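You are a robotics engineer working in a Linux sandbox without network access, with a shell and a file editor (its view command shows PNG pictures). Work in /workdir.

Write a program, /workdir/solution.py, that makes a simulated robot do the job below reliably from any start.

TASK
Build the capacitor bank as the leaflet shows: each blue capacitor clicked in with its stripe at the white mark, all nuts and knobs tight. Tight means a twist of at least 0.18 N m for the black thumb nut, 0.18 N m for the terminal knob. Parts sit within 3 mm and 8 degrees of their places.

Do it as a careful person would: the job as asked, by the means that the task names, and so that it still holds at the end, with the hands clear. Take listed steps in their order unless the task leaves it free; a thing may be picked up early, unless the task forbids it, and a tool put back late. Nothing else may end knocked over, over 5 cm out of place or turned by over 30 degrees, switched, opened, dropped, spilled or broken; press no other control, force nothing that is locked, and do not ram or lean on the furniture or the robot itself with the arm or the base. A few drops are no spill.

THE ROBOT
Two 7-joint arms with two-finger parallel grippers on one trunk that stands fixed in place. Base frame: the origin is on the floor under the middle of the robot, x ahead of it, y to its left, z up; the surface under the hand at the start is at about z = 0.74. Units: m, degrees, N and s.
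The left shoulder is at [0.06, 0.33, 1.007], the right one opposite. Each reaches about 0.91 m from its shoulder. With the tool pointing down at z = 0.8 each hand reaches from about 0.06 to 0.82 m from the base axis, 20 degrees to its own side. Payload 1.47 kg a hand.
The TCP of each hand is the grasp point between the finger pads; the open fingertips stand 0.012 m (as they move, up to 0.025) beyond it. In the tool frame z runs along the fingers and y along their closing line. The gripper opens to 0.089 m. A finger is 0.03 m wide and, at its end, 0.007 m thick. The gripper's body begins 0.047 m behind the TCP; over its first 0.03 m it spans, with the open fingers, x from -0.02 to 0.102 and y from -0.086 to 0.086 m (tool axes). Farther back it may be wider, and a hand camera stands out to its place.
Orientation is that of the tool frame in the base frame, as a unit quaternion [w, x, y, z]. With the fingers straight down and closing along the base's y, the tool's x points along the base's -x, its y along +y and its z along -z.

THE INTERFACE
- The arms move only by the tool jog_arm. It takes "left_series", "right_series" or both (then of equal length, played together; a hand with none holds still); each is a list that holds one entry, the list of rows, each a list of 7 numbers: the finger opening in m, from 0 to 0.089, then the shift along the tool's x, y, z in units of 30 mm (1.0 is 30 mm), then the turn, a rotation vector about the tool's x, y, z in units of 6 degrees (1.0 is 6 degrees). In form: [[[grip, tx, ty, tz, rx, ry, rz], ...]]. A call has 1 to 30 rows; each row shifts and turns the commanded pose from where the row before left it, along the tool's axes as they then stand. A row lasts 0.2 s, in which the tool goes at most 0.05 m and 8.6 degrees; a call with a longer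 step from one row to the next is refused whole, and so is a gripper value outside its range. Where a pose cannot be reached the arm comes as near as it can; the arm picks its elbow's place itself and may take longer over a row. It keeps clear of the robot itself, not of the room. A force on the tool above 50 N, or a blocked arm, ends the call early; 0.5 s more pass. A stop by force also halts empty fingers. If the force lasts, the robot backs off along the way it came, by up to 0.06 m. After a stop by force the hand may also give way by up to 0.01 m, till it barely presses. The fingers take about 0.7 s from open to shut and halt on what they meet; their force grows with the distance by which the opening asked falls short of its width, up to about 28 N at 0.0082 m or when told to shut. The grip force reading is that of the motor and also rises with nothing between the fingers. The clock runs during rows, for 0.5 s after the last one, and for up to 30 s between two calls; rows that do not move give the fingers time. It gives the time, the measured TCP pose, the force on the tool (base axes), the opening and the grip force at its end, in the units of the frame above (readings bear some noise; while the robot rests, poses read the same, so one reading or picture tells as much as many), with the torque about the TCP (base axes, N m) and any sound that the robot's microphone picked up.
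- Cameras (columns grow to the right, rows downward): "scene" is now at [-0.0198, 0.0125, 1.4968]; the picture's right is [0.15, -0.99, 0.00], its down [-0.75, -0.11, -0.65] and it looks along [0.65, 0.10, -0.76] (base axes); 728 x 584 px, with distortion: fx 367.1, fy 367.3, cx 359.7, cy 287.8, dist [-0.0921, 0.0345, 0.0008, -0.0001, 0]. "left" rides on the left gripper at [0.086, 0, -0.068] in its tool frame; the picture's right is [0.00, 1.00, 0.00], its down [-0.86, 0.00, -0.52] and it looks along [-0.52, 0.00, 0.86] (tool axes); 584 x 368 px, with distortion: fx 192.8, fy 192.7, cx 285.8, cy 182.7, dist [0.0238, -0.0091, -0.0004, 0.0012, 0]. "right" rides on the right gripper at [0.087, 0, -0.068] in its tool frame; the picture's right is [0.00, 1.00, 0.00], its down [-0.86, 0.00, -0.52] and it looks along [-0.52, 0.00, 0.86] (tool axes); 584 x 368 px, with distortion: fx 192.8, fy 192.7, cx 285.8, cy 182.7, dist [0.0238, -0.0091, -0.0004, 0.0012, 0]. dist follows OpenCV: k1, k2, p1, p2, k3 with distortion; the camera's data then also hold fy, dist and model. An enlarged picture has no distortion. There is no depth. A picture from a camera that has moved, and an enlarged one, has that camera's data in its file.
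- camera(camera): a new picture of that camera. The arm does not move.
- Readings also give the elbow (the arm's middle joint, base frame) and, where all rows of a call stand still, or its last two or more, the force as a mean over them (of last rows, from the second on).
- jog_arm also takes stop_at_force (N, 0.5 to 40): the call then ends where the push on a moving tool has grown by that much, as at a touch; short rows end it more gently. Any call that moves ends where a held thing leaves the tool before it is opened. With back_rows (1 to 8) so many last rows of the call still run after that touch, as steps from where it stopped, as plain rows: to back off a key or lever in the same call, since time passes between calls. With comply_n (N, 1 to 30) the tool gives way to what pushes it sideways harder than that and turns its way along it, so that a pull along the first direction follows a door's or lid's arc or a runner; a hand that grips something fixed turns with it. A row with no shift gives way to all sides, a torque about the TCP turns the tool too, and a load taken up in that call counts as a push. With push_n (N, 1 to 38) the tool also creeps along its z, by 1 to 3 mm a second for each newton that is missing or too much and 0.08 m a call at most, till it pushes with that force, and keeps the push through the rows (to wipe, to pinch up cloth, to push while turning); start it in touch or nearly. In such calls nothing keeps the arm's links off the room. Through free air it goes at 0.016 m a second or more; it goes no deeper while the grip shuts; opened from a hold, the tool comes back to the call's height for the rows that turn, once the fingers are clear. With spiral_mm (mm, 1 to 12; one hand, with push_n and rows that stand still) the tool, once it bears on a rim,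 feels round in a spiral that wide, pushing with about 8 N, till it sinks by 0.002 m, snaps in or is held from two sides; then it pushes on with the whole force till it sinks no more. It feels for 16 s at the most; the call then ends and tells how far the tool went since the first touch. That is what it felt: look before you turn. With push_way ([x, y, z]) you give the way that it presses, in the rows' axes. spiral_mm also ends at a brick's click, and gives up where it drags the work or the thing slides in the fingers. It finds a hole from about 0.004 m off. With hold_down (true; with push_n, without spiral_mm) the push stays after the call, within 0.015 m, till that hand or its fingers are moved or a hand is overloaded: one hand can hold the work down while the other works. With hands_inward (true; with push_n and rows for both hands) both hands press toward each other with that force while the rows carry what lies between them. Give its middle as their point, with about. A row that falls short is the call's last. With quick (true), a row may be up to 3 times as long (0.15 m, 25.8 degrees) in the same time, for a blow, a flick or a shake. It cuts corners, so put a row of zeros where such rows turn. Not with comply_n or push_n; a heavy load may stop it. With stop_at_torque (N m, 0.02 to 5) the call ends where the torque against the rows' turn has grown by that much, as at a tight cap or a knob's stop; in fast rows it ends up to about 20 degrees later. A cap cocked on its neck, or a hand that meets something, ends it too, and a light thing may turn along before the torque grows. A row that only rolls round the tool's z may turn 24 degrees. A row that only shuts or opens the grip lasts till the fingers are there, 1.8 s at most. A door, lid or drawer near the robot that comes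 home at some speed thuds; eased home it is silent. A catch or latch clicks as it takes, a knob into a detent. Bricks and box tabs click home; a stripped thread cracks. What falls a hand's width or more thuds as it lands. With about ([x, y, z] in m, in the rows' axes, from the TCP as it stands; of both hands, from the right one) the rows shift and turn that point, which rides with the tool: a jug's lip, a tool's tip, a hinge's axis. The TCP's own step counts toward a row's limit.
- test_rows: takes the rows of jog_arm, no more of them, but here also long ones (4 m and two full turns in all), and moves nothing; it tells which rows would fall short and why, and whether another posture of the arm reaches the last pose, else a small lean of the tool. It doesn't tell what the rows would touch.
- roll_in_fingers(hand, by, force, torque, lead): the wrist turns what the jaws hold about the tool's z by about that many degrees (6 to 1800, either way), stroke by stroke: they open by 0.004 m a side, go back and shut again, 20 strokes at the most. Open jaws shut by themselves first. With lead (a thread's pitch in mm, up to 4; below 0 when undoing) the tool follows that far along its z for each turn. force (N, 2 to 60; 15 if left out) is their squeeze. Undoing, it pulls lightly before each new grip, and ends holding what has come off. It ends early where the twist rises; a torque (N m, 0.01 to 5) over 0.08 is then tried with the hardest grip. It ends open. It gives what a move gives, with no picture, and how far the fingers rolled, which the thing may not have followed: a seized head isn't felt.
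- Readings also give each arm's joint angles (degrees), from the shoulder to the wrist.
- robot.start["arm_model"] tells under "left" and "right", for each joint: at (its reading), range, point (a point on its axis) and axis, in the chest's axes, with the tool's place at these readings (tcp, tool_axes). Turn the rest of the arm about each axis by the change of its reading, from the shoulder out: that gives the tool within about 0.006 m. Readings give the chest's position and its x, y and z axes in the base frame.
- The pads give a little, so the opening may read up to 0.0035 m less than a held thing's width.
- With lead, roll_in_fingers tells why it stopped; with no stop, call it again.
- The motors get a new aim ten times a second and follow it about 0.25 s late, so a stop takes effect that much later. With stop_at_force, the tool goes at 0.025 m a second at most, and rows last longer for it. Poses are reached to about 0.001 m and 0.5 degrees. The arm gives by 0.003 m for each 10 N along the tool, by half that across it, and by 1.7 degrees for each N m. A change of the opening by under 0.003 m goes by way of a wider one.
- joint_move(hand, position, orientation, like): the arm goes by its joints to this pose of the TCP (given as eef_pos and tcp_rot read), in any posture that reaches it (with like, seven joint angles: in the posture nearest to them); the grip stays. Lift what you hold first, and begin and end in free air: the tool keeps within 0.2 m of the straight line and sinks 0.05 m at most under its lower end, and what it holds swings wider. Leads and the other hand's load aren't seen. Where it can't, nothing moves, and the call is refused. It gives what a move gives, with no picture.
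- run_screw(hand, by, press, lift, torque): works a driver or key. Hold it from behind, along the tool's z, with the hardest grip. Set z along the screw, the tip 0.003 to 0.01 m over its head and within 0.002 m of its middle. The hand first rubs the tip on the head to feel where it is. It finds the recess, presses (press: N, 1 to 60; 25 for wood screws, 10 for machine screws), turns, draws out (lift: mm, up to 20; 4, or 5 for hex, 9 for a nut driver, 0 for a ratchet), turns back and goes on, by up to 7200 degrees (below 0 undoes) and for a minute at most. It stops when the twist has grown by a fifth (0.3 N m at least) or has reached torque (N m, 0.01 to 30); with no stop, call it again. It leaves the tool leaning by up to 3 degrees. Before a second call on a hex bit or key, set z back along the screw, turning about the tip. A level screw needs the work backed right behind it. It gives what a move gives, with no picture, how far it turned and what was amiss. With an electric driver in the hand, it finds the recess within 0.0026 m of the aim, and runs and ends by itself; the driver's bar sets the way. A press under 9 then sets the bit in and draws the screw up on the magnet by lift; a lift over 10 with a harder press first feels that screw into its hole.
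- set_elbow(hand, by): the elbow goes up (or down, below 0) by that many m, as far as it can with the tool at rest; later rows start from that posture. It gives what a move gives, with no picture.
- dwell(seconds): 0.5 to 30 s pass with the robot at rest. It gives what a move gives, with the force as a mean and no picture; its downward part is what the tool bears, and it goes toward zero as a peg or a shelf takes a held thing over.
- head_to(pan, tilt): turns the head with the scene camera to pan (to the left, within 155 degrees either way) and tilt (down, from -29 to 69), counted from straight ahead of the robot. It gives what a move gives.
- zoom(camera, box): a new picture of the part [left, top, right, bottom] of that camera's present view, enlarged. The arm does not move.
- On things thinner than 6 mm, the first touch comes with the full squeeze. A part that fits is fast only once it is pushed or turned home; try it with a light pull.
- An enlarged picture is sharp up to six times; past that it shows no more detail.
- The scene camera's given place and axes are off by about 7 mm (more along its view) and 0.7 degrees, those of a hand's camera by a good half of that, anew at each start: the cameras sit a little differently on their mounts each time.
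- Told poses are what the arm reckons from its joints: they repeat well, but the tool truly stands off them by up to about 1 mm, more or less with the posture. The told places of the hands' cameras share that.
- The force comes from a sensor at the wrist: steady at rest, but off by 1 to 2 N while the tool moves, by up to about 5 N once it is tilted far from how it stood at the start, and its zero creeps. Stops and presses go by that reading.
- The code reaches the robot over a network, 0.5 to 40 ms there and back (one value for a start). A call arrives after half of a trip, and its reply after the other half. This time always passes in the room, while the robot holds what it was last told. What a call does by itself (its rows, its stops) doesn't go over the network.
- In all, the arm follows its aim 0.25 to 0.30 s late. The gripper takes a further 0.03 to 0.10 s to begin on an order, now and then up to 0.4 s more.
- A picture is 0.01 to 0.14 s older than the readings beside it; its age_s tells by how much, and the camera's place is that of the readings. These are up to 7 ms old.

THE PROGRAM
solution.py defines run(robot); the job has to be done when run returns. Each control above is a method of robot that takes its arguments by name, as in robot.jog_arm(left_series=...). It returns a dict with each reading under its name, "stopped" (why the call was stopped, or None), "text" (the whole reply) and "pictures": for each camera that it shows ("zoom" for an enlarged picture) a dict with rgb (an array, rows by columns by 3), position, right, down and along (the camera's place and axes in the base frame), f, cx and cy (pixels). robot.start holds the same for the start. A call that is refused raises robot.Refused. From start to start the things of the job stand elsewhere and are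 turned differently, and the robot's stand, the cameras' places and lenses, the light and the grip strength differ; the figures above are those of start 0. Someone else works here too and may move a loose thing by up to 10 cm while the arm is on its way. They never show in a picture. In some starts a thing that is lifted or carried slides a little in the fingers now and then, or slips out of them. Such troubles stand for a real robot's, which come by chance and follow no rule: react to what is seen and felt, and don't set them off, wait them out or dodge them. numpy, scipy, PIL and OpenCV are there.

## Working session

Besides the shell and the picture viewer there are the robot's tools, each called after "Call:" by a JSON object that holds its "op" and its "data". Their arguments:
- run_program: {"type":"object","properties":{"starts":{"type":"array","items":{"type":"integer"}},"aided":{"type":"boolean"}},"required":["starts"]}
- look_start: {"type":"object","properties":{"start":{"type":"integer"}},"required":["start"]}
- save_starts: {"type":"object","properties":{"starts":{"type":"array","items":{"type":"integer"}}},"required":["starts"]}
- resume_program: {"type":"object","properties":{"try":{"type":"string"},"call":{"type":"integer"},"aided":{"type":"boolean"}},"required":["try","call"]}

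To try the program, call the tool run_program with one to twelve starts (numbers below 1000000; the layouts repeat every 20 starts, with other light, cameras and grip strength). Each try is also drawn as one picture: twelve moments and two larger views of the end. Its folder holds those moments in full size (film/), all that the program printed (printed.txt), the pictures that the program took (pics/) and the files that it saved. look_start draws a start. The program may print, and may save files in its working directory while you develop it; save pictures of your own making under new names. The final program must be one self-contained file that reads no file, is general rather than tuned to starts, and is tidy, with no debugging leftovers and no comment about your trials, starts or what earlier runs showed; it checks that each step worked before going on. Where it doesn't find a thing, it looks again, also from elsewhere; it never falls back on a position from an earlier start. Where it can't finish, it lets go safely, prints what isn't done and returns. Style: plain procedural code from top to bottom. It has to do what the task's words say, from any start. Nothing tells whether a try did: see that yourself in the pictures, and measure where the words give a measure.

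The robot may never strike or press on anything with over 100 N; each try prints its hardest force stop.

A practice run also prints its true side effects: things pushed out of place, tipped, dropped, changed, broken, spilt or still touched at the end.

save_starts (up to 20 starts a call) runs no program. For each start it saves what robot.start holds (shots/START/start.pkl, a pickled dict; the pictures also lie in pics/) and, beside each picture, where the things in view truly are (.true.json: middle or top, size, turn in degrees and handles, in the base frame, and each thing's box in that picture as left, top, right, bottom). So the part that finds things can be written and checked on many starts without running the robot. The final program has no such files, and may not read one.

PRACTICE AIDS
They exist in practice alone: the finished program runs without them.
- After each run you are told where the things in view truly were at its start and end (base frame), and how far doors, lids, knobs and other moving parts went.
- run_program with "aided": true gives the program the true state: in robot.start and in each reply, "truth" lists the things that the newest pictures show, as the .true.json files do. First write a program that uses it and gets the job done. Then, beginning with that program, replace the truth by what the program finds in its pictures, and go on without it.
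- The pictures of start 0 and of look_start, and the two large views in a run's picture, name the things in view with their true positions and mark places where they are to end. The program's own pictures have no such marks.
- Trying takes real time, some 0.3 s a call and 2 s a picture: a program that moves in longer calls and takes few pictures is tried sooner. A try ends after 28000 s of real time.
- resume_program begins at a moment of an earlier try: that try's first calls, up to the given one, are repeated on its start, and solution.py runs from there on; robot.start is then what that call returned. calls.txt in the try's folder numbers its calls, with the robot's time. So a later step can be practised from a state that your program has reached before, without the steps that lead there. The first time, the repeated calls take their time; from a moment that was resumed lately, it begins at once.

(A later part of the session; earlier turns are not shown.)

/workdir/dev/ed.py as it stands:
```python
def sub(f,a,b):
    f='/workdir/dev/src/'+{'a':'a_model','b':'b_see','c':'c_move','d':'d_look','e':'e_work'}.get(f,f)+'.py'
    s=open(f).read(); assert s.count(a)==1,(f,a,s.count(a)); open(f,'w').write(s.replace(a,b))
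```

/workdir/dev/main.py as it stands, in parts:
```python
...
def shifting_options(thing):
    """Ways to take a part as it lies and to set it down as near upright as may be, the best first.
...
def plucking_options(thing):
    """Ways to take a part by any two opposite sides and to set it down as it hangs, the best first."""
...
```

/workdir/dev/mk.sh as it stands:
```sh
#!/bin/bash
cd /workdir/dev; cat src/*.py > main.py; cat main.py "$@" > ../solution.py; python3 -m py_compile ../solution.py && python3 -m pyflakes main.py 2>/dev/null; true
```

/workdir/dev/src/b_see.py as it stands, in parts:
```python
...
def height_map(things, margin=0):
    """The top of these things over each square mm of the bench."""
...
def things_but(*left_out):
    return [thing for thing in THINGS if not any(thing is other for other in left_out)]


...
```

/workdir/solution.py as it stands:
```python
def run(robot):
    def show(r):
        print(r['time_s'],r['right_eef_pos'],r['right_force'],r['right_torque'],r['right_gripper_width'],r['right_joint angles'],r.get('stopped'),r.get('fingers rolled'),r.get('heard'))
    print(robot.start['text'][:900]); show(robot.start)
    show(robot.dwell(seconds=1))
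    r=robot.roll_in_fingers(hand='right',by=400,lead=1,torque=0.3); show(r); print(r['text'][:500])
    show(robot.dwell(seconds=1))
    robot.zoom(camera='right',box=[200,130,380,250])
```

```bash
cd /workdir/dev; head -300 src/e_work.py
```

```text
# ---------------------------------------------------------------- planning grasps

STEPS = ([("capacitor", pose(x, y, 14)) for x, y in CUPS] + [("strap", pose(0, 27, 64))]
         + [("nut", pose(x, 27, 74)) for x in (-92, 92)]
         + [("red bar", pose(-43, -67, 34, 180)), ("blue bar", pose(43, -67, 34)), ("snubber", pose(0, -67, 15)),
            ("red knob", pose(-43, -67, 39)), ("blue knob", pose(43, -67, 39))])

# How each kind is put in. The fingers take it this far along its x, with their tips this far above
# its underside, at this width. Its underside can first touch at "entry" and goes down to "rest".
BAR = {"along": 55, "tips": 1.6, "width": 21, "entry": 48.2, "rest": 34, "slack": 1.6, "force": 5}
KNOB = {"along": 0, "tips": 7.5, "width": 26, "entry": 48.2, "rest": 45.8, "slack": 1.2, "force": 4, "seated tips": 12.5}
FITTING = {
    "capacitor": {"along": 0, "tips": 12, "width": 35, "entry": 24, "rest": 14, "force": 17, "seated tips": 14},
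    "strap": {"along": 0, "tips": 2, "width": 40, "entry": 82.5, "rest": 64, "slack": 2.5, "force": 5},
    "nut": {"along": 0, "tips": 2, "width": 26, "entry": 82.5, "rest": 79.6, "slack": 1.4, "force": 4, "seated tips": 3},
    "snubber": {"along": 0, "tips": 10, "width": 26, "entry": 25.2, "rest": 15, "slack": 2.5, "force": 5},
    "red bar": BAR, "blue bar": BAR, "red knob": KNOB, "blue knob": KNOB,
}
TORQUE = 0.3


def patch(xs, ys, zs):
    return np.array(list(itertools.product(xs, ys, zs)), float)


# Other ways to hold a part: the axis to close along, the width, the points that the pads may bear
# on, how many of them they must, and the points that the fingers have to miss.
NOTHING = np.zeros((0, 3))
BAR_PINCHES = [(1, 21, np.vstack([patch(range(36, 70, 3), [0], [2]), patch([68], [0], range(5, 22, 3))]), 6, NOTHING),
               (0, 4.5, patch([67.7], range(-8, 9, 4), range(10, 33, 4)), 8, patch([67.7], range(-11, 12, 2), [0, 5])),
               (2, 4, patch(range(4, 50, 5), range(-8, 9, 4), [2]), 10, patch([65, 70], range(-11, 12, 2), [2]))]
KNOB_PINCHES = [(1, 26, patch([0], [0], np.arange(10, 22, 1.5)), 4, NOTHING)]
PINCHES = {
    "capacitor": [(1, 35, patch([0], [0], range(3, 48, 3)), 4, NOTHING)],
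    "strap": [(1, 40, patch(range(-12, 13, 6), [0], (3, 5, 7)), 10, NOTHING)],
    "nut": [(1, 26, patch([0], [0], np.arange(6, 14.1, 1)), 5, NOTHING)],
    "snubber": [(1, 26, patch(range(-12, 13, 6), [0], range(5, 32, 5)), 8, NOTHING),
                (0, 46, patch([0], range(-10, 11, 2), [*range(3, 21, 2), 27, 29, 31]), 5, patch([0], range(-9, 10, 2), [23.5])),
                (2, 34, patch(range(-12, 13, 6), range(-10, 11, 4), [17]), 8, NOTHING)],
    "red bar": BAR_PINCHES, "blue bar": BAR_PINCHES, "red knob": KNOB_PINCHES, "blue knob": KNOB_PINCHES,
}


def fitting_grip(kind, spin, tips="tips"):
    """The tool's pose on an upright part that is to be put in."""
    fitting = FITTING[kind]
    return tool_pose((fitting["along"], 0, fitting[tips] + tip_reach(fitting["width"])), spin)


def fitting_options(kind, seat):
    """The grips, the part's poses at rest that go with them, and their costs."""
    spins = range(0, 360, 20) if kind in THREADED else (0, 180, 12, -12, 168, -168, 24, -24) if kind in ROUND else (0, 180)
    turns = range(0, 360, 30) if kind in THREADED else (0, 180) if kind == "strap" else (0,)
    rest = raised(seat, FITTING[kind]["rest"] - seat[2, 3])
    pairs = list(itertools.product(spins, turns))
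    costs = [3 * abs((spin + 90) % 180 - 90) * (kind == "capacitor") + 60 * ("bar" in kind and spin == 0) for spin, _ in pairs]
    return (np.array([fitting_grip(kind, spin) for spin, _ in pairs]),
            np.array([rest @ pose(yaw=turn) for _, turn in pairs]), np.array(costs))


def direct_plan(thing, seat):
    """The hand, the grip and the rest on the board with which a part goes straight in, or None."""
    kind, width = thing["kind"], FITTING[thing["kind"]]["width"]
    if lean_of(thing["pose"]) > 8:
        return None
    grips, rests, costs = fitting_options(kind, seat)
    picks, places, options = thing["pose"] @ grips, WORLD["board"]["pose"] @ rests @ grips, []
    for hand in ARMS:
        turns = wrist_of(hand, picks)[1], wrist_of(hand, places)[1]
        total = costs + 0.5 * abs(turns[0] - turns[1]) + 0.3 * abs(turns[1]) + 0.1 * abs(turns[0]) + 25 * ARMS[hand]["parked"]
        total += RANDOM.random(len(total)) * WORLD["whim"]
        options += [(total[k], hand, k) for k in np.flatnonzero(reachable(hand, picks, 80) & reachable(hand, places, 50))]
    near, wide = height_map(things_but(thing), 1), height_map(things_but(thing), 3 if on_mat(thing) else 1)
    for _, hand, k in sorted(options):
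        if (headroom(picks[k], hand_points(width + (14 if on_mat(thing) else 8), 4), wide) > 0.5
                and headroom(places[k], hand_points(width + 8, 4), near) > 0.5):
            if way_to(hand, picks[k], places[k], {"kind": kind, "grasp": inv(grips[k]), "width": width}, others=things_but(thing)):
                return hand, grips[k], rests[k]
    return None


@functools.cache
def pinch_grips(kind, number):
    """All sound tool poses of a pinch, in the part's frame, with their costs."""
    axis, width, bearing_points, least, forbidden = PINCHES[kind][number]
    axes = np.eye(3)[:, [(axis + 2) % 3, axis, (axis + 1) % 3]]
    tip = tip_reach(width)
    turns = [motion([0, 0, 0, 0, angle, 0]) @ pose(yaw=flip) for angle in range(0, 360, 10) for flip in (0, 180)]
    shifts = [pose(x, 0, depth - tip) for x in range(-21, 22, 3) for depth in (*np.arange(-14, 15, 2), 18, 22, 27, 33)]
    grips = (frame(axes, bearing_points.mean(0)) @ np.array(turns)[:, None] @ np.array(shifts)).reshape(-1, 4, 4)
    on, off, whole = (placed(inv(grips), points) for points in (bearing_points, forbidden, SKIN[kind][::3, :3]))
    touching = (abs(on[..., 0]) < 13.5) & (on[..., 2] < tip - 1) & (on[..., 2] > tip - 37)
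    good = ((touching.sum(1) >= least) & (whole[..., 2].min(1) > -42)
            & ~((abs(off[..., 0]) < 17) & (off[..., 2] < tip + 2)).any(1))
    depth = np.where(touching, np.minimum(tip - on[..., 2], 15 - abs(on[..., 0])), 0).max(1)
    costs = 90 * least / np.clip(touching.sum(1), 1, 3 * least) + 4 * np.maximum(9 - depth, 0)
    return grips[good], costs[good]


def tilt_cost(tilts):
    return np.where((tilts > -36) & (tilts < 64), np.where(tilts < 0, -0.8, 0.5) * tilts, np.inf)


def shifting_options(thing):
    """Ways to take a part as it lies and to set it down as near upright as may be, the best first.

    Each is the hand, the width, the grip in the part's frame, and the tool's tilt and height at setting down.
    """
    kind, at, options = thing["kind"], thing["pose"], []
    level = direction(at[2, :2]) if lean_of(at) > 1 else 0
    spins = [pose(yaw=level + turn) for turn in range(0, 180, 15)] if kind in ROUND else [np.eye(4)]
    rests = {(0, 0, 1): 0, (0, 0, -1): 500}
    rests.update({(1, 0, 0): 250, (-1, 0, 0): 250} if kind in ROUND else {(0, 1, 0): 250, (0, -1, 0): 250})
    for (number, (axis, width, *_)), spin in itertools.product(enumerate(PINCHES[kind]), spins):
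        slant = abs(np.degrees(np.arcsin(np.clip((at @ spin)[2, axis], -1, 1))))
        if slant > 32:
            continue
        grips, costs = pinch_grips(kind, number)
        rim = np.vstack([corners(solid) for solid in hand_solids(width + 4)])
        picks = at @ spin @ grips
        costs = costs + 2 * slant + tilt_cost(np.degrees(np.arctan2(picks[:, 2, 0], -picks[:, 2, 2])))
        keep = np.isfinite(costs) & (picks[:, 2, :3] @ rim.T + picks[:, 2, 3:] > 0.8).all(1)
        grips, costs, picks = grips[keep], costs[keep], picks[keep]
        for up, rank in rests.items():
            if up[axis] or (up[2] < 0 and "bar" in kind):
                continue
            ups = np.array(up) @ grips[:, :3, :3]
            tilts = np.degrees(np.arctan2(ups[:, 0], -ups[:, 2]))
            heights = grips[:, :3, 3] @ up - (CORNERS[kind] @ up).min()
            for hand in ARMS:
                total = costs + rank + tilt_cost(tilts) + 0.15 * abs(wrist_of(hand, picks)[1]) + 40 * ARMS[hand]["parked"]
                total += RANDOM.random(len(total)) * WORLD["whim"]
                good = np.isfinite(total) & ((ups @ rim.T).min(1) + heights > 1.5) & reachable(hand, picks, 85)
                options += [(total[k], hand, width, spin @ grips[k], tilts[k], heights[k]) for k in np.flatnonzero(good)]
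    return [option[1:] for option in sorted(options, key=lambda option: option[0])]


def plucking_options(thing):
    """Ways to take a part by any two opposite sides and to set it down as it hangs, the best first."""
    kind, options = thing["kind"], []
    points = np.vstack([SKIN[kind][::1 + len(SKIN[kind]) // 400, :3], CORNERS[kind]])
    span = int(SIZE[kind] / 4)
    shifts = np.array([(x, depth) for x in range(-4 * span, 4 * span + 1, 3) for depth in range(-2 * span, 2 * span + 6, 2)])
    for heading, tilt in itertools.product(range(0, 360, 10), (0, 20, 40, 60, -20)):
        tool = tool_pose(middle_of(thing), heading, tilt)
        x, y, z = placed(inv(tool) @ thing["pose"], points).T
        beyond = np.maximum(abs(x - shifts[:, :1]) - 15, z - shifts[:, 1:])
        high, low, inner_high, inner_low = (np.where(beyond < rim, side * y, -1e3) for rim in (2.5, -2.5) for side in (1, -1))
        widths = high.max(1) + low.max(1)
        bearings = [(side >= side.max(1)[:, None] - 0.6) for side in (inner_high, inner_low)]
        one, other = (bearing @ np.c_[x, z] / bearing.sum(1)[:, None] for bearing in bearings)
        skew = norm(one - other, axis=1) / np.maximum(widths, 8)
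        good = ((widths > 3) & (widths < 70) & (widths - inner_high.max(1) - inner_low.max(1) < 1.5)
                & (skew < 0.6) & (shifts[:, 1] - z.min() < 60))
        for k in np.flatnonzero(good):
            pick = tool @ pose(shifts[k, 0], (high[k].max() - low[k].max()) / 2, shifts[k, 1] - tip_reach(widths[k]))
            lowest = min(corners_of(thing)[:, 2].min(), placed(pick, hand_points(round(widths[k]), 12))[:, 2].min() - 2)
            cost = 100 * skew[k] + 1.5 * norm(one[k] + other[k]) + 0.5 * abs(tilt) + 4 * max(beyond[k, bearings[0][k]].min() + 8, 0)
            options += [(cost + 40 * ARMS[hand]["parked"] + RANDOM.random() * WORLD["whim"], hand, widths[k],
                         inv(thing["pose"]) @ pick, tilt, pick[2, 3] - lowest) for hand in ARMS if reachable(hand, pick, 70)]
    return [option[1:] for option in sorted(options, key=lambda option: option[0])]


def free_places(hand, held, tilt, height, start, seat, reserved):
    """Tool poses that set the held part down on free mat, from where it is best taken on."""
    kind, heights = held["kind"], height_map(THINGS + reserved, 6)
    room = cv2.distanceTransform((heights == 0).astype(np.uint8), cv2.DIST_L2, 3)
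    spots = [(x, y) for x in range(200, 760, 25) for y in range(-600, 601, 25) if room_to_edge((x, y)) > 45 + 0.4 * SIZE[kind]]
    tools = (np.array([pose(*spot) for spot in spots])[:, None]
             @ np.array([tool_pose((0, 0, height), heading, tilt) for heading in range(0, 360, 20)])).reshape(-1, 4, 4)
    tools = tools[reachable(hand, tools, 85, 10)]
    parts = tools @ held["grasp"]
    footprints = placed(parts, CORNERS[kind][::1 + 3 * (kind in ROUND)])
    gaps = np.minimum(height_at(room, footprints).min(1), height_at(room, parts[:, :3, 3]))
    beyond, turns = wrist_of(hand, tools)
    costs = (norm(tools[:, :2, 3] - start[:2, 3], axis=1) + 0.5 * abs(turns - wrist_of(hand, start)[1])
             + abs(turns) * abs(tilt) / 40 + 4 * np.maximum(55 - gaps, 0)
             + 3 * np.maximum(110 - np.array([room_to_edge(part[:2, 3]) for part in parts]), 0))
    if lean_of(parts[0]) > 10:
        costs += 3 * np.maximum(beyond + 130, 0) + 3 * np.maximum(110 - gaps, 0) + 1.5 * abs(turns)
    elif seat is not None:
        grips, rests, _ = fitting_options(kind, seat)
        places, onward = WORLD["goal"] @ rests @ grips, np.zeros(len(tools), bool)
        for taker in ARMS:
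            for grip in np.unique(grips[reachable(taker, places, 50)], axis=0)[::1 + 3 * (kind in THREADED)]:
                onward |= reachable(taker, parts @ grip, 80, 15)
        costs += 600 * ~onward + 0.5 * norm(parts[:, :2, 3] - places[0, :2, 3], axis=1)
    for k in np.argsort(costs + 1e4 * (gaps < 10))[:300]:
        if (gaps[k] >= 10 and headroom(tools[k], hand_points(round(held["width"]) + 16, 6), heights) > 0
                and not height_at(heights, placed(parts[k], SKIN[kind][:, :3])).any()
                and min(map(room_to_edge, footprints[k])) > 30):
            yield tools[k]


# ---------------------------------------------------------------- handling parts

def poised(thing, pick, width):
    """The pose just over a part from which the fingers go down to the pick in their own planes."""
    up = np.array([0, 0, 1]) - pick[2, 1] * pick[:3, 1]
    lift = corners_of(thing)[:, 2].max() + 6 - placed(pick, hand_points(round(width), 12))[:, 2].min()
    return pose(*up / up[2] * lift) @ pick


def reach_for(hand, thing, pick, width, spare):
    """Comes down over a part, with the fingers opened by spare beyond its width."""
    above = poised(thing, pick, width)
    travel(hand, above, width + spare)
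    if on_mat(thing):
        glide(hand, [above])
    glide(hand, [above, pick], stop_at_force=5)
    if told(hand)[2, 3] > pick[2, 3] + 2.5:
        raise Setback(f"a finger met something by the {thing['kind']}")


def take(hand, thing, grip, width, spare):
    arm = ARMS[hand]
    reach_for(hand, thing, thing["pose"] @ grip, width, spare)
    glide(hand, [arm["aim"]], 0)
    if not 0.5 * width < opening(hand) < width + 5:
        glide(hand, [arm["aim"]], max(width, opening(hand)) + spare)
        give_up(thing)
        WORLD["lost at"] = middle_of(thing)
        raise Setback(f"the fingers did not get the {thing['kind']}")
    grasp = inv(told(hand)) @ thing["pose"]
    grasp[1] = inv(grip)[1]
    forget(thing)
    arm["held"] = {"kind": thing["kind"], "grasp": motion(step_of(grasp)), "width": width}


def let_go(hand, spare):
    arm = ARMS[hand]
    held, arm["held"] = arm["held"], None
    THINGS.append({"kind": held["kind"], "pose": told(hand) @ held["grasp"]})
    if spare:
        glide(hand, [arm["aim"]], held["width"] + spare)
    return THINGS[-1]


def lower(hand, goal, force):
    """Lowers the held part till it bears with that force. After a touch the hand gives way, so it has to press on."""
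    glide(hand, [goal], pace=3, stop_at_force=force)
    if not clicked():
        glide(hand, [ARMS[hand]["aim"]] * 6, push_n=force)


def set_down(hand, place):
    travel(hand, place)
    lower(hand, place, 3)
    thing = let_go(hand, 16)
    thing["pose"] = raised(thing["pose"], -corners_of(thing)[:, 2].min())
    rise(hand)


def put_back(hand):
    """Sets down what the hand still holds, on the nearest free mat."""
    held, tool = ARMS[hand]["held"], ARMS[hand]["aim"]
    tilt = np.degrees(np.arctan2(tool[2, 0], -tool[2, 2]))
    height = -placed(tool_pose((0, 0, 0), 0, tilt) @ held["grasp"], CORNERS[held["kind"]])[:, 2].min()
    for place in itertools.islice(free_places(hand, held, tilt, height, tool, None, []), 10):
        if way_to(hand, tool, place, held):
            return set_down(hand, place)
    lower(hand, raised(tool, height - tool[2, 3]), 3)
    let_go(hand, 8)


def shift(thing, seat, reserved=()):
    """Moves a measured part to free mat and turns it upright, or as near as one grip allows."""
    others = things_but(thing)
    options = shifting_options(thing)[:4000] + plucking_options(thing)[:2000]
    for spare, margin in ((16, 3), (9, 1), (5, 0)):
        heights, tried = height_map(others, margin), 0
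        for hand, width, grip, tilt, height in options:
            pick, points = thing["pose"] @ grip, hand_points(round(width + spare), 4)
            if headroom(pick, points, heights) < 0.5 or headroom(poised(thing, pick, width), points, heights) < 0.5:
                continue
            held = {"kind": thing["kind"], "grasp": inv(grip), "width": width}
            forget(thing)
            places = list(itertools.islice(free_places(hand, held, tilt, height, pick, seat, list(reserved)), 3))
            places = [place for place in places if way_to(hand, pick, place, held)]
            THINGS.append(thing)
            for place in places[:2]:
                if arm_agrees(hand, [raised(pick, 60), pick, raised(place, 60), place]):
                    take(hand, thing, grip, width, spare)
                    return set_down(hand, place)
            tried += 1
            if tried > 25:
                break
    raise Setback(f"no grip frees the {thing['kind']}")


def underside(hand):
    return (told(hand) @ ARMS[hand]["held"]["grasp"])[2, 3]


def clicked():
    return WORLD["heard"][-1:] == ["snap"]
```

```bash
cd /workdir/dev; tail -n +301 src/e_work.py
```

```text
def is_in(hand):
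    kind = ARMS[hand]["held"]["kind"]
    return clicked() if kind == "capacitor" else underside(hand) < FITTING[kind]["rest"] + FITTING[kind]["slack"]


def put_in(hand, rest):
    """Carries the held part to its rest on the board and lowers it there. It stays in the fingers."""
    arm, held = ARMS[hand], ARMS[hand]["held"]
    kind, fitting = held["kind"], FITTING[held["kind"]]
    travel(hand, WORLD["board"]["pose"] @ rest @ inv(held["grasp"]))
    for attempt in range(4):
        if not measure_held(hand, 0 if attempt == 2 else 2):
            glide(hand, [arm["aim"]])
            raise Setback(f"the {kind} sits badly in the fingers")
        if not sight_board(look(hand)):
            raise Setback("the board is not where it was")
        goal = WORLD["board"]["pose"] @ rest @ inv(held["grasp"])
        if lean_of(goal) < 168 or norm((goal - arm["aim"])[:2, 3]) > 15:
            raise Setback(f"the {kind} or the board has shifted too far")
        entry = raised(goal, fitting["entry"] - fitting["rest"] + 3)
        if arm["aim"][2, 3] > entry[2, 3] + 25:
            glide(hand, [raised(goal, arm["aim"][2, 3] - goal[2, 3])])
        lower(hand, home_in(hand, entry) @ goal, fitting["force"])
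        if not is_in(hand):
            measure_held(hand, 2)
        if attempt and not is_in(hand):
            glide(hand, [arm["aim"]] * 3, push_n=max(fitting["force"], 8), spiral_mm=3)
        if is_in(hand):
            return
        glide(hand, [raised(arm["aim"], fitting["entry"] + 8 - underside(hand))])
    raise Setback(f"the {kind} does not go in")


def measure_seated(hand, thing):
    """The part's step from its seat, as the hand's camera sees it now, or None if it isn't there."""
    kind, expected = thing["kind"], WORLD["board"]["pose"] @ thing["seat"]
    view = look(hand, np.vstack([placed(raised(expected, lift), CORNERS[kind]) for lift in (0, 6)]))
    heights = height_map([other for other in things_but(thing) if corners_of(other)[:, 2].min() > expected[2, 3]])
    doubt = (1, 1, 3, 1, 1, 0.01) if kind in ROUND else (1.5, 1.5, 2, 2, 2, 2)
    at, share, _ = max((fit_edges(kind, raised(expected, lift), [view], heights, doubt, windows=(3, 2, 1, 0.6, 0.6))
                        for lift in (0, 3, 6)), key=lambda fit: fit[1])
    if kind == "capacitor":
        turned, contrast = turned_to_stripe(view, at)
        at = turned_to_cross(view, turned if contrast > 0.15 else at)
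    return step_of(inv(expected) @ at) if share > 0.35 else None


def check_seated(hand, thing, heading=None):
    """Looks at a part on the board and returns its step from its seat. One that isn't there has to be looked for."""
    for turn in (0, 90, -90):
        go_and_face(hand, middle_of(thing), (heading_of(ARMS[hand]["aim"]) if heading is None else heading) + turn, 175)
        step = measure_seated(hand, thing) if sight_board(look(hand)) else None
        if step is not None and norm(step[:2]) < 2.5 and step[2] < 3 + 6 * (thing["kind"] in THREADED) and norm(step[3:]) < 6:
            return step
    forget(thing)
    WORLD["lost at"], WORLD["slipped"] = middle_of(thing), True
    raise Setback(f"the {thing['kind']} does not sit right")


def screw_down(hand, thing):
    """Rolls the nut or knob between the fingers down its stud until it is tight."""
    arm, kind = ARMS[hand], thing["kind"]
    for _ in range(5):
        stopped = call("roll_in_fingers", hand=hand, by=1800, lead=1, torque=TORQUE)["stopped"]
        arm["aim"], arm["exact"], arm["grip"] = told(hand), False, opening(hand)
        step = None if stopped else measure_seated(hand, thing)
        if step is None:
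            break
        home_in(hand, pose(*(thing["pose"] @ motion(step))[:3, 3]) @ fitting_grip(kind, heading_of(arm["aim"]), "seated tips"))
    rise(hand)
    thing["done"] = check_seated(hand, thing)[2] < 3 and bool(stopped)


def go_back_to(thing):
    """Checks a seated part that is in doubt. Screws a nut or knob on till it is tight, and presses a capacitor home."""
    kind, width = thing["kind"], FITTING[thing["kind"]]["width"]
    grips = [fitting_grip(kind, heading, "seated tips") for heading in range(0, 360, 20) if kind in ROUND]
    heights, at = height_map(things_but(thing), 1), pose(*thing["pose"][:3, 3])
    options = [(abs(wrist_of(hand, at @ grip)[1]) + 50 * ARMS[hand]["parked"], hand, grip) for hand in ARMS for grip in grips
               if reachable(hand, at @ grip, 50) and headroom(at @ grip, hand_points(width + 10, 4), heights) > 0]
    if not options:
        check_seated(nearest_hand(middle_of(thing)), thing)
        thing["done"] = kind not in THREADED
        return
    _, hand, grip = min(options, key=lambda option: option[0])
    step = check_seated(hand, thing, heading_of(grip))
    reach_for(hand, thing, pose(*(thing["pose"] @ motion(step))[:3, 3]) @ grip, width, 10)
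    if kind in THREADED:
        return screw_down(hand, thing)
    glide(hand, [ARMS[hand]["aim"]], 0)
    glide(hand, [ARMS[hand]["aim"]] * 8, push_n=18)
    glide(hand, [ARMS[hand]["aim"]], width + 8)
    rise(hand)
    thing["done"] = True


def fit_part(thing, plan, seat):
    """Takes a measured part, puts it in, and checks that it sits."""
    (hand, grip, rest), kind = plan, thing["kind"]
    take(hand, thing, grip, FITTING[kind]["width"], 14 if on_mat(thing) else 8)
    put_in(hand, rest)
    thing = let_go(hand, None if kind in THREADED else 8)
    thing["seat"] = raised(rest, seat[2, 3] - rest[2, 3])
    set_board(WORLD["board"]["pose"])
    if kind in THREADED:
        return screw_down(hand, thing)
    rise(hand)
    check_seated(hand, thing)
    thing["done"] = True


# ---------------------------------------------------------------- bringing the board within reach

def open_steps():
    taken = [(thing["kind"], thing["seat"][:3, 3]) for thing in THINGS if thing.get("done")]
    return [(kind, seat) for kind, seat in STEPS if not any(kind == other and norm(seat[:3, 3] - at) < 1 for other, at in taken)]


def in_the_way(start, goal):
    """The loose parts that the board would meet on sliding from start to goal."""
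    rim = corners(SOLIDS["board"][0])
    swept = cv2.convexHull(np.vstack([placed(start, rim), placed(goal, rim)])[:, :2].astype(np.float32))
    if norm((goal - start)[:2, 3]) < 1:
        return []
    return [thing for thing in loose() if any(cv2.pointPolygonTest(swept, (float(x), float(y)), True) > -7
                                              for x, y, _ in placed(thing["pose"], SKIN[thing["kind"]][::4, :3]))]


def board_goal(spare):
    """The place for the board from which every open step can be done, for the least extra work."""
    now = WORLD["board"]["pose"]
    shifts = sorted(itertools.product(range(-180, 41, 10), range(-140, 141, 10)), key=norm)
    goals = np.array([pose(*shift) for shift in shifts]) @ now
    costs = norm(shifts, axis=1) + 2 * np.maximum(norm(shifts, axis=1) - 45, 0) + 20 * np.any(shifts, axis=1)
    leaflet = height_map([thing for thing in THINGS if thing["kind"] == "leaflet"], 8)
    sweep = np.array([[135 * np.cos(a), 135 * np.sin(a), -47] for a in np.arange(0, 6.28, 0.15)])
    for kind, seat in open_steps():
        grips, rests, _ = fitting_options(kind, seat)
        count = 12 if kind in THREADED else 4 if kind != "capacitor" else 2
        places = goals[:, None] @ (rests @ grips)[:count]
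        takers = {hand: reachable(hand, places, 50, spare).any(1) for hand in ARMS}
        direct = [takers[hand] for hand in ARMS for thing in loose(kind)
                  if norm(middle_of(thing)[:2] - SHOULDER[hand][:2]) < 685 or hand == nearest_hand(middle_of(thing))]
        costs += np.where(np.any(list(takers.values()), axis=0), 70 * ~np.any(direct, axis=0), np.inf)
        if kind in THREADED:
            costs[headroom(goals @ seat @ fitting_grip(kind, 0, "seated tips"), sweep, leaflet) < 0] = np.inf
    rims = placed(goals, corners(SOLIDS["board"][0])[:4])
    costs[height_at(leaflet, rims).any(1) & np.any(shifts, axis=1)] = np.inf
    best = np.inf, now
    for k in np.argsort(costs):
        if costs[k] < best[0] and min(map(room_to_edge, rims[k])) > 15:
            best = min(best, (costs[k] + 70 * len(in_the_way(now, goals[k])), goals[k]), key=lambda option: option[0])
    return best[1]


def slide_board(goal):
    """Slides the board over the mat by an empty cup and its mark."""
    now, filled = WORLD["board"]["pose"], [tuple(thing["seat"][:2, 3]) for thing in THINGS if "seat" in thing]
    grips = [tool_pose((x, y - 2.3, 16 + tip_reach(47.6)), spin) for x, y in CUPS if (x, y) not in filled for spin in (0, 180)]
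    heights = height_map(things_but(WORLD["board"]), 2)
    options = [(3 * abs(grip[0, 3]) + abs(grip[1, 3]) + 0.1 * abs(wrist_of(hand, now @ grip)[1]), hand, grip)
               for hand in ARMS for grip in grips if reachable(hand, np.array([now, goal]) @ grip, 80).all()
               and headroom(np.array([now, goal]) @ grip, hand_points(58, 4), heights).min() > 0]
    if not options:
        raise Setback("the board is out of reach")
    _, hand, grip = min(options, key=lambda option: option[0])
    travel(hand, now @ grip, 58)
    if not sight_board(look(hand)):
        raise Setback("the board is not where it was")
    pick = WORLD["board"]["pose"] @ grip
    offset = home_in(hand, raised(pick, 12))
    if not glide(hand, [offset @ pick], stop_at_force=5):
        glide(hand, [ARMS[hand]["aim"]], 0)
        if abs(opening(hand) - 47) < 4:
            glide(hand, [offset @ goal @ grip], stop_at_force=18)
            set_board(told(hand) @ inv(grip))
    glide(hand, [ARMS[hand]["aim"]], 56)
    rise(hand)
    if not sight_board(look(hand)):
        raise Setback("the board is not where it was slid")


def place_board():
    """Slides the board to where the hands can work on it, if it isn't there; parts in its way are moved first."""
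    if np.allclose(board_goal(2), WORLD["board"]["pose"]):
        WORLD["goal"] = WORLD["board"]["pose"]
        return
    goal = WORLD["goal"] = board_goal(10)
    for _ in range(8):
        now = WORLD["board"]["pose"]
        blocking = in_the_way(now, goal)
        if not blocking:
            return slide_board(goal)
        if inspect(nearest_hand(middle_of(blocking[0])), blocking[0]) and any(thing is blocking[0] for thing in in_the_way(now, goal)):
            seat = next(seat for kind, seat in open_steps() if kind == blocking[0]["kind"])
            shift(blocking[0], seat, [{"kind": "board", "pose": at} for at in (goal, (now + goal) / 2)])
        if not all_there():
            raise Setback("a part has moved")
    raise Setback("the board's way is not free")


# ---------------------------------------------------------------- the job

def next_step():
    """The first open step. The cups are filled from the far side, so that nothing is carried over the capacitors."""
    steps = open_steps()
    if steps[0][0] != "capacitor" or not loose("capacitor"):
        return steps[0]
    source = inv(WORLD["board"]["pose"]) @ np.r_[np.median([middle_of(thing) for thing in loose("capacitor")], axis=0), 1]
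    return max((step for step in steps if step[0] == "capacitor"), key=lambda step: norm(step[1][:, 3] - source))


def work_on(kind, seat):
    """Does one piece of work towards a step: clears the board, sees to a doubtful part, or finds, moves or puts in the step's own."""
    strays = [thing for thing in loose() if over_board(middle_of(thing))]
    doubtful = [thing for thing in THINGS if "seat" in thing and not thing.get("done")]
    if doubtful and not strays:
        return go_back_to(doubtful[0])
    if not strays and not loose(kind):
        return search_bench(True)
    thing = min(strays or loose(kind), key=lambda thing: norm(middle_of(thing) - (WORLD["board"]["pose"] @ seat)[:3, 3]))
    if thing["kind"] != kind:
        seat = next(seat for other, seat in open_steps() if other == thing["kind"])
    plan = direct_plan(thing, seat)
    hand, heading = (plan[0], heading_of(thing["pose"] @ plan[1])) if plan else (nearest_hand(middle_of(thing)), None)
    if not inspect(hand, thing, heading) or not all_there() and not WORLD["searched"]:
        return
    plan = direct_plan(thing, seat) if thing["kind"] == kind and not doubtful and len(strays) < 2 else None
    if plan:
        fit_part(thing, plan, seat)
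    else:
        shift(thing, seat)


def free_hands():
    for hand, arm in ARMS.items():
        if arm["held"]:
            with contextlib.suppress(Setback):
                put_back(hand)
        if not arm["held"]:
            rise(hand)


def build():
    rounds, left = 0, len(STEPS)
    while open_steps():
        rounds, left = (0 if len(open_steps()) < left else rounds + 1), min(left, len(open_steps()))
        if rounds > 20:
            return
        WORLD["whim"] = 15 * max(rounds - 2, 0)
        try:
            free_hands()
            if "pop" in WORLD["heard"]:
                for thing in THINGS:
                    thing["done"] = thing.get("done") and thing["kind"] != "capacitor"
            WORLD["heard"].clear()
            if rounds % 5 == 4:
                survey()
            if not all_there() and not WORLD["searched"]:
                search_bench(False)
            WORLD["searched"] = not all_there()
            if WORLD.get("goal") is None or norm((WORLD["goal"] - WORLD["board"]["pose"])[:2, 3]) > 8:
                place_board()
            work_on(*next_step())
        except (Setback, WORLD["robot"].Refused) as setback:
            print(f"Setback: {setback}")
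            WORLD["searched"] = False


def run(robot):
    WORLD.update(robot=robot, readings=dict(robot.start), heard=[], searched=False, slipped=False)
    for name, picture in robot.start["pictures"].items():
        LENS[name] = {"fix": np.eye(4), "f": picture["f"], "centre": np.array([picture["cx"], picture["cy"]]),
                      "size": np.array(picture["rgb"].shape[1::-1])}
    for hand, arm in ARMS.items():
        arm["aim"] = told(hand)
        LENS[hand]["mount"] = inv(told(hand)) @ camera_of(robot.start["pictures"][hand])
    for _ in range(3):
        try:
            get_bearings()
        except (Setback, robot.Refused) as setback:
            print(f"Setback: {setback}")
        else:
            build()
            break
    with contextlib.suppress(Setback, robot.Refused):
        free_hands()
        for hand in ARMS:
            park(hand)
    undone = [kind for kind, _ in open_steps()]
    print("Not done: " + ", ".join(undone) if undone else "The capacitor bank is built.")
```

```bash
cd /workdir/dev; cat ed.py t11.py; cat > e_.py <<'EOF'
from ed import sub
sub('e', '''    others = things_but(thing)
    options = shifting_options(thing)[:4000] + plucking_options(thing)[:2000]
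    for spare, margin in ((16, 3), (9, 1), (5, 0)):
        heights, tried = height_map(others, margin), 0
        for hand, width, grip, tilt, height in options:
''', '''    others, options = things_but(thing), functools.cache(lambda planner: planner(thing))
    for planner, spare, margin in ((shifting_options, 16, 3), (shifting_options, 9, 1), (plucking_options, 12, 2),
                                   (plucking_options, 8, 1), (shifting_options, 5, 0), (plucking_options, 5, 0)):
        heights, tried = height_map(others, margin), 0
        for hand, width, grip, tilt, height in options(planner):
''')
EOF
PYTHONPATH=. python3 e_.py && ./mk.sh harness.py && echo ok
```

```text
def sub(f,a,b):
    f='/workdir/dev/src/'+{'a':'a_model','b':'b_see','c':'c_move','d':'d_look','e':'e_work'}.get(f,f)+'.py'
    s=open(f).read(); assert s.count(a)==1,(f,a,s.count(a)); open(f,'w').write(s.replace(a,b))
from off import *
# t11.py run pic: plan a shift of the central part at that picture (things as at the next picture)
V=views(sys.argv[1]); i=int(sys.argv[2]); v=restore(V[i-1]); restore(V[i]); t=central(v); print(t['kind'],show(t['pose']))
t0=time.time(); a=shifting_options(t); t1=time.time(); b=plucking_options(t); print(len(a),t1-t0,len(b),time.time()-t1)
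for name,opts in (('pinch',a),('pluck',b)):
  for spare,margin in ((16,3),(9,1),(5,0)):
    H=height_map(things_but(t),margin)
    ok=[k for k,o in enumerate(opts) if headroom(t['pose']@o[2],hand_points(round(o[1]+spare),4),H)>0.5]
    print(name,spare,len(ok),[(k,opts[k][0],round(opts[k][1]),show(t['pose']@opts[k][2])) for k in ok[:2]])
ok
```

Call:
{"op": "run_program", "data": {"starts": [11], "aided": true}}

```text
start 11: the program ran to its end; ended at 1393 s after 583 calls; force stops 0; side effects: none; picture: runs/027_start11/film.png
truly, at the start (base frame, m): link board middle [0.564, -0.004, 0.781], turned -93.0 degrees; hold-down strap middle [0.397, 0.071, 0.745], turned -97.0 degrees; sleeved bus bar middle [0.49, 0.2, 0.757], turned 63.0 degrees; sleeved bus bar middle [0.396, -0.277, 0.757], turned -4.0 degrees; snubber capacitor middle [0.536, -0.223, 0.757], turned 164.0 degrees; link capacitor middle [0.643, 0.176, 0.765], turned -95.0 degrees; link capacitor middle [0.616, 0.246, 0.765], turned 113.0 degrees; link capacitor middle [0.644, 0.326, 0.765], turned 95.0 degrees; link capacitor middle [0.583, 0.176, 0.765], turned -13.0 degrees; link capacitor middle [0.494, 0.353, 0.765], turned 61.0 degrees; link capacitor middle [0.571, 0.381, 0.765], turned -88.0 degrees; black thumb nut middle [0.698, -0.225, 0.748], turned 31.0 degrees; terminal knob middle [0.599, -0.317, 0.751], turned -16.0 degrees; black thumb nut middle [0.643, -0.233, 0.748], turned 177.0 degrees; terminal knob middle [0.512, -0.309, 0.751], turned -129.0 degrees; leaflet middle [0.821, 0.067, 0.873], turned -99.0 degrees
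truly, at the end (base frame, m): link board middle [0.565, -0.005, 0.781], turned -93.0 degrees; hold-down strap middle [0.591, -0.007, 0.809], turned -93.0 degrees; sleeved bus bar middle [0.501, 0.071, 0.791], turned 87.0 degrees; sleeved bus bar middle [0.493, -0.073, 0.791], turned -94.0 degrees; snubber capacitor middle [0.497, -0.001, 0.772], turned -94.0 degrees; link capacitor middle [0.557, -0.056, 0.779], turned -93.0 degrees; link capacitor middle [0.622, -0.008, 0.779], turned -93.0 degrees; link capacitor middle [0.56, -0.004, 0.779], turned -93.0 degrees; link capacitor middle [0.619, -0.06, 0.779], turned -93.0 degrees; link capacitor middle [0.624, 0.044, 0.779], turned -94.0 degrees; link capacitor middle [0.563, 0.048, 0.779], turned -93.0 degrees; black thumb nut middle [0.585, -0.098, 0.822], turned 25.0 degrees; terminal knob middle [0.499, 0.042, 0.791], turned -1.0 degrees; black thumb nut middle [0.596, 0.086, 0.822], turned 176.0 degrees; terminal knob middle [0.494, -0.044, 0.791], turned -138.0 degrees
Setback: the capacitor sits badly in the fingers
The capacitor bank is built.
sim 1393.2 pics 140
```

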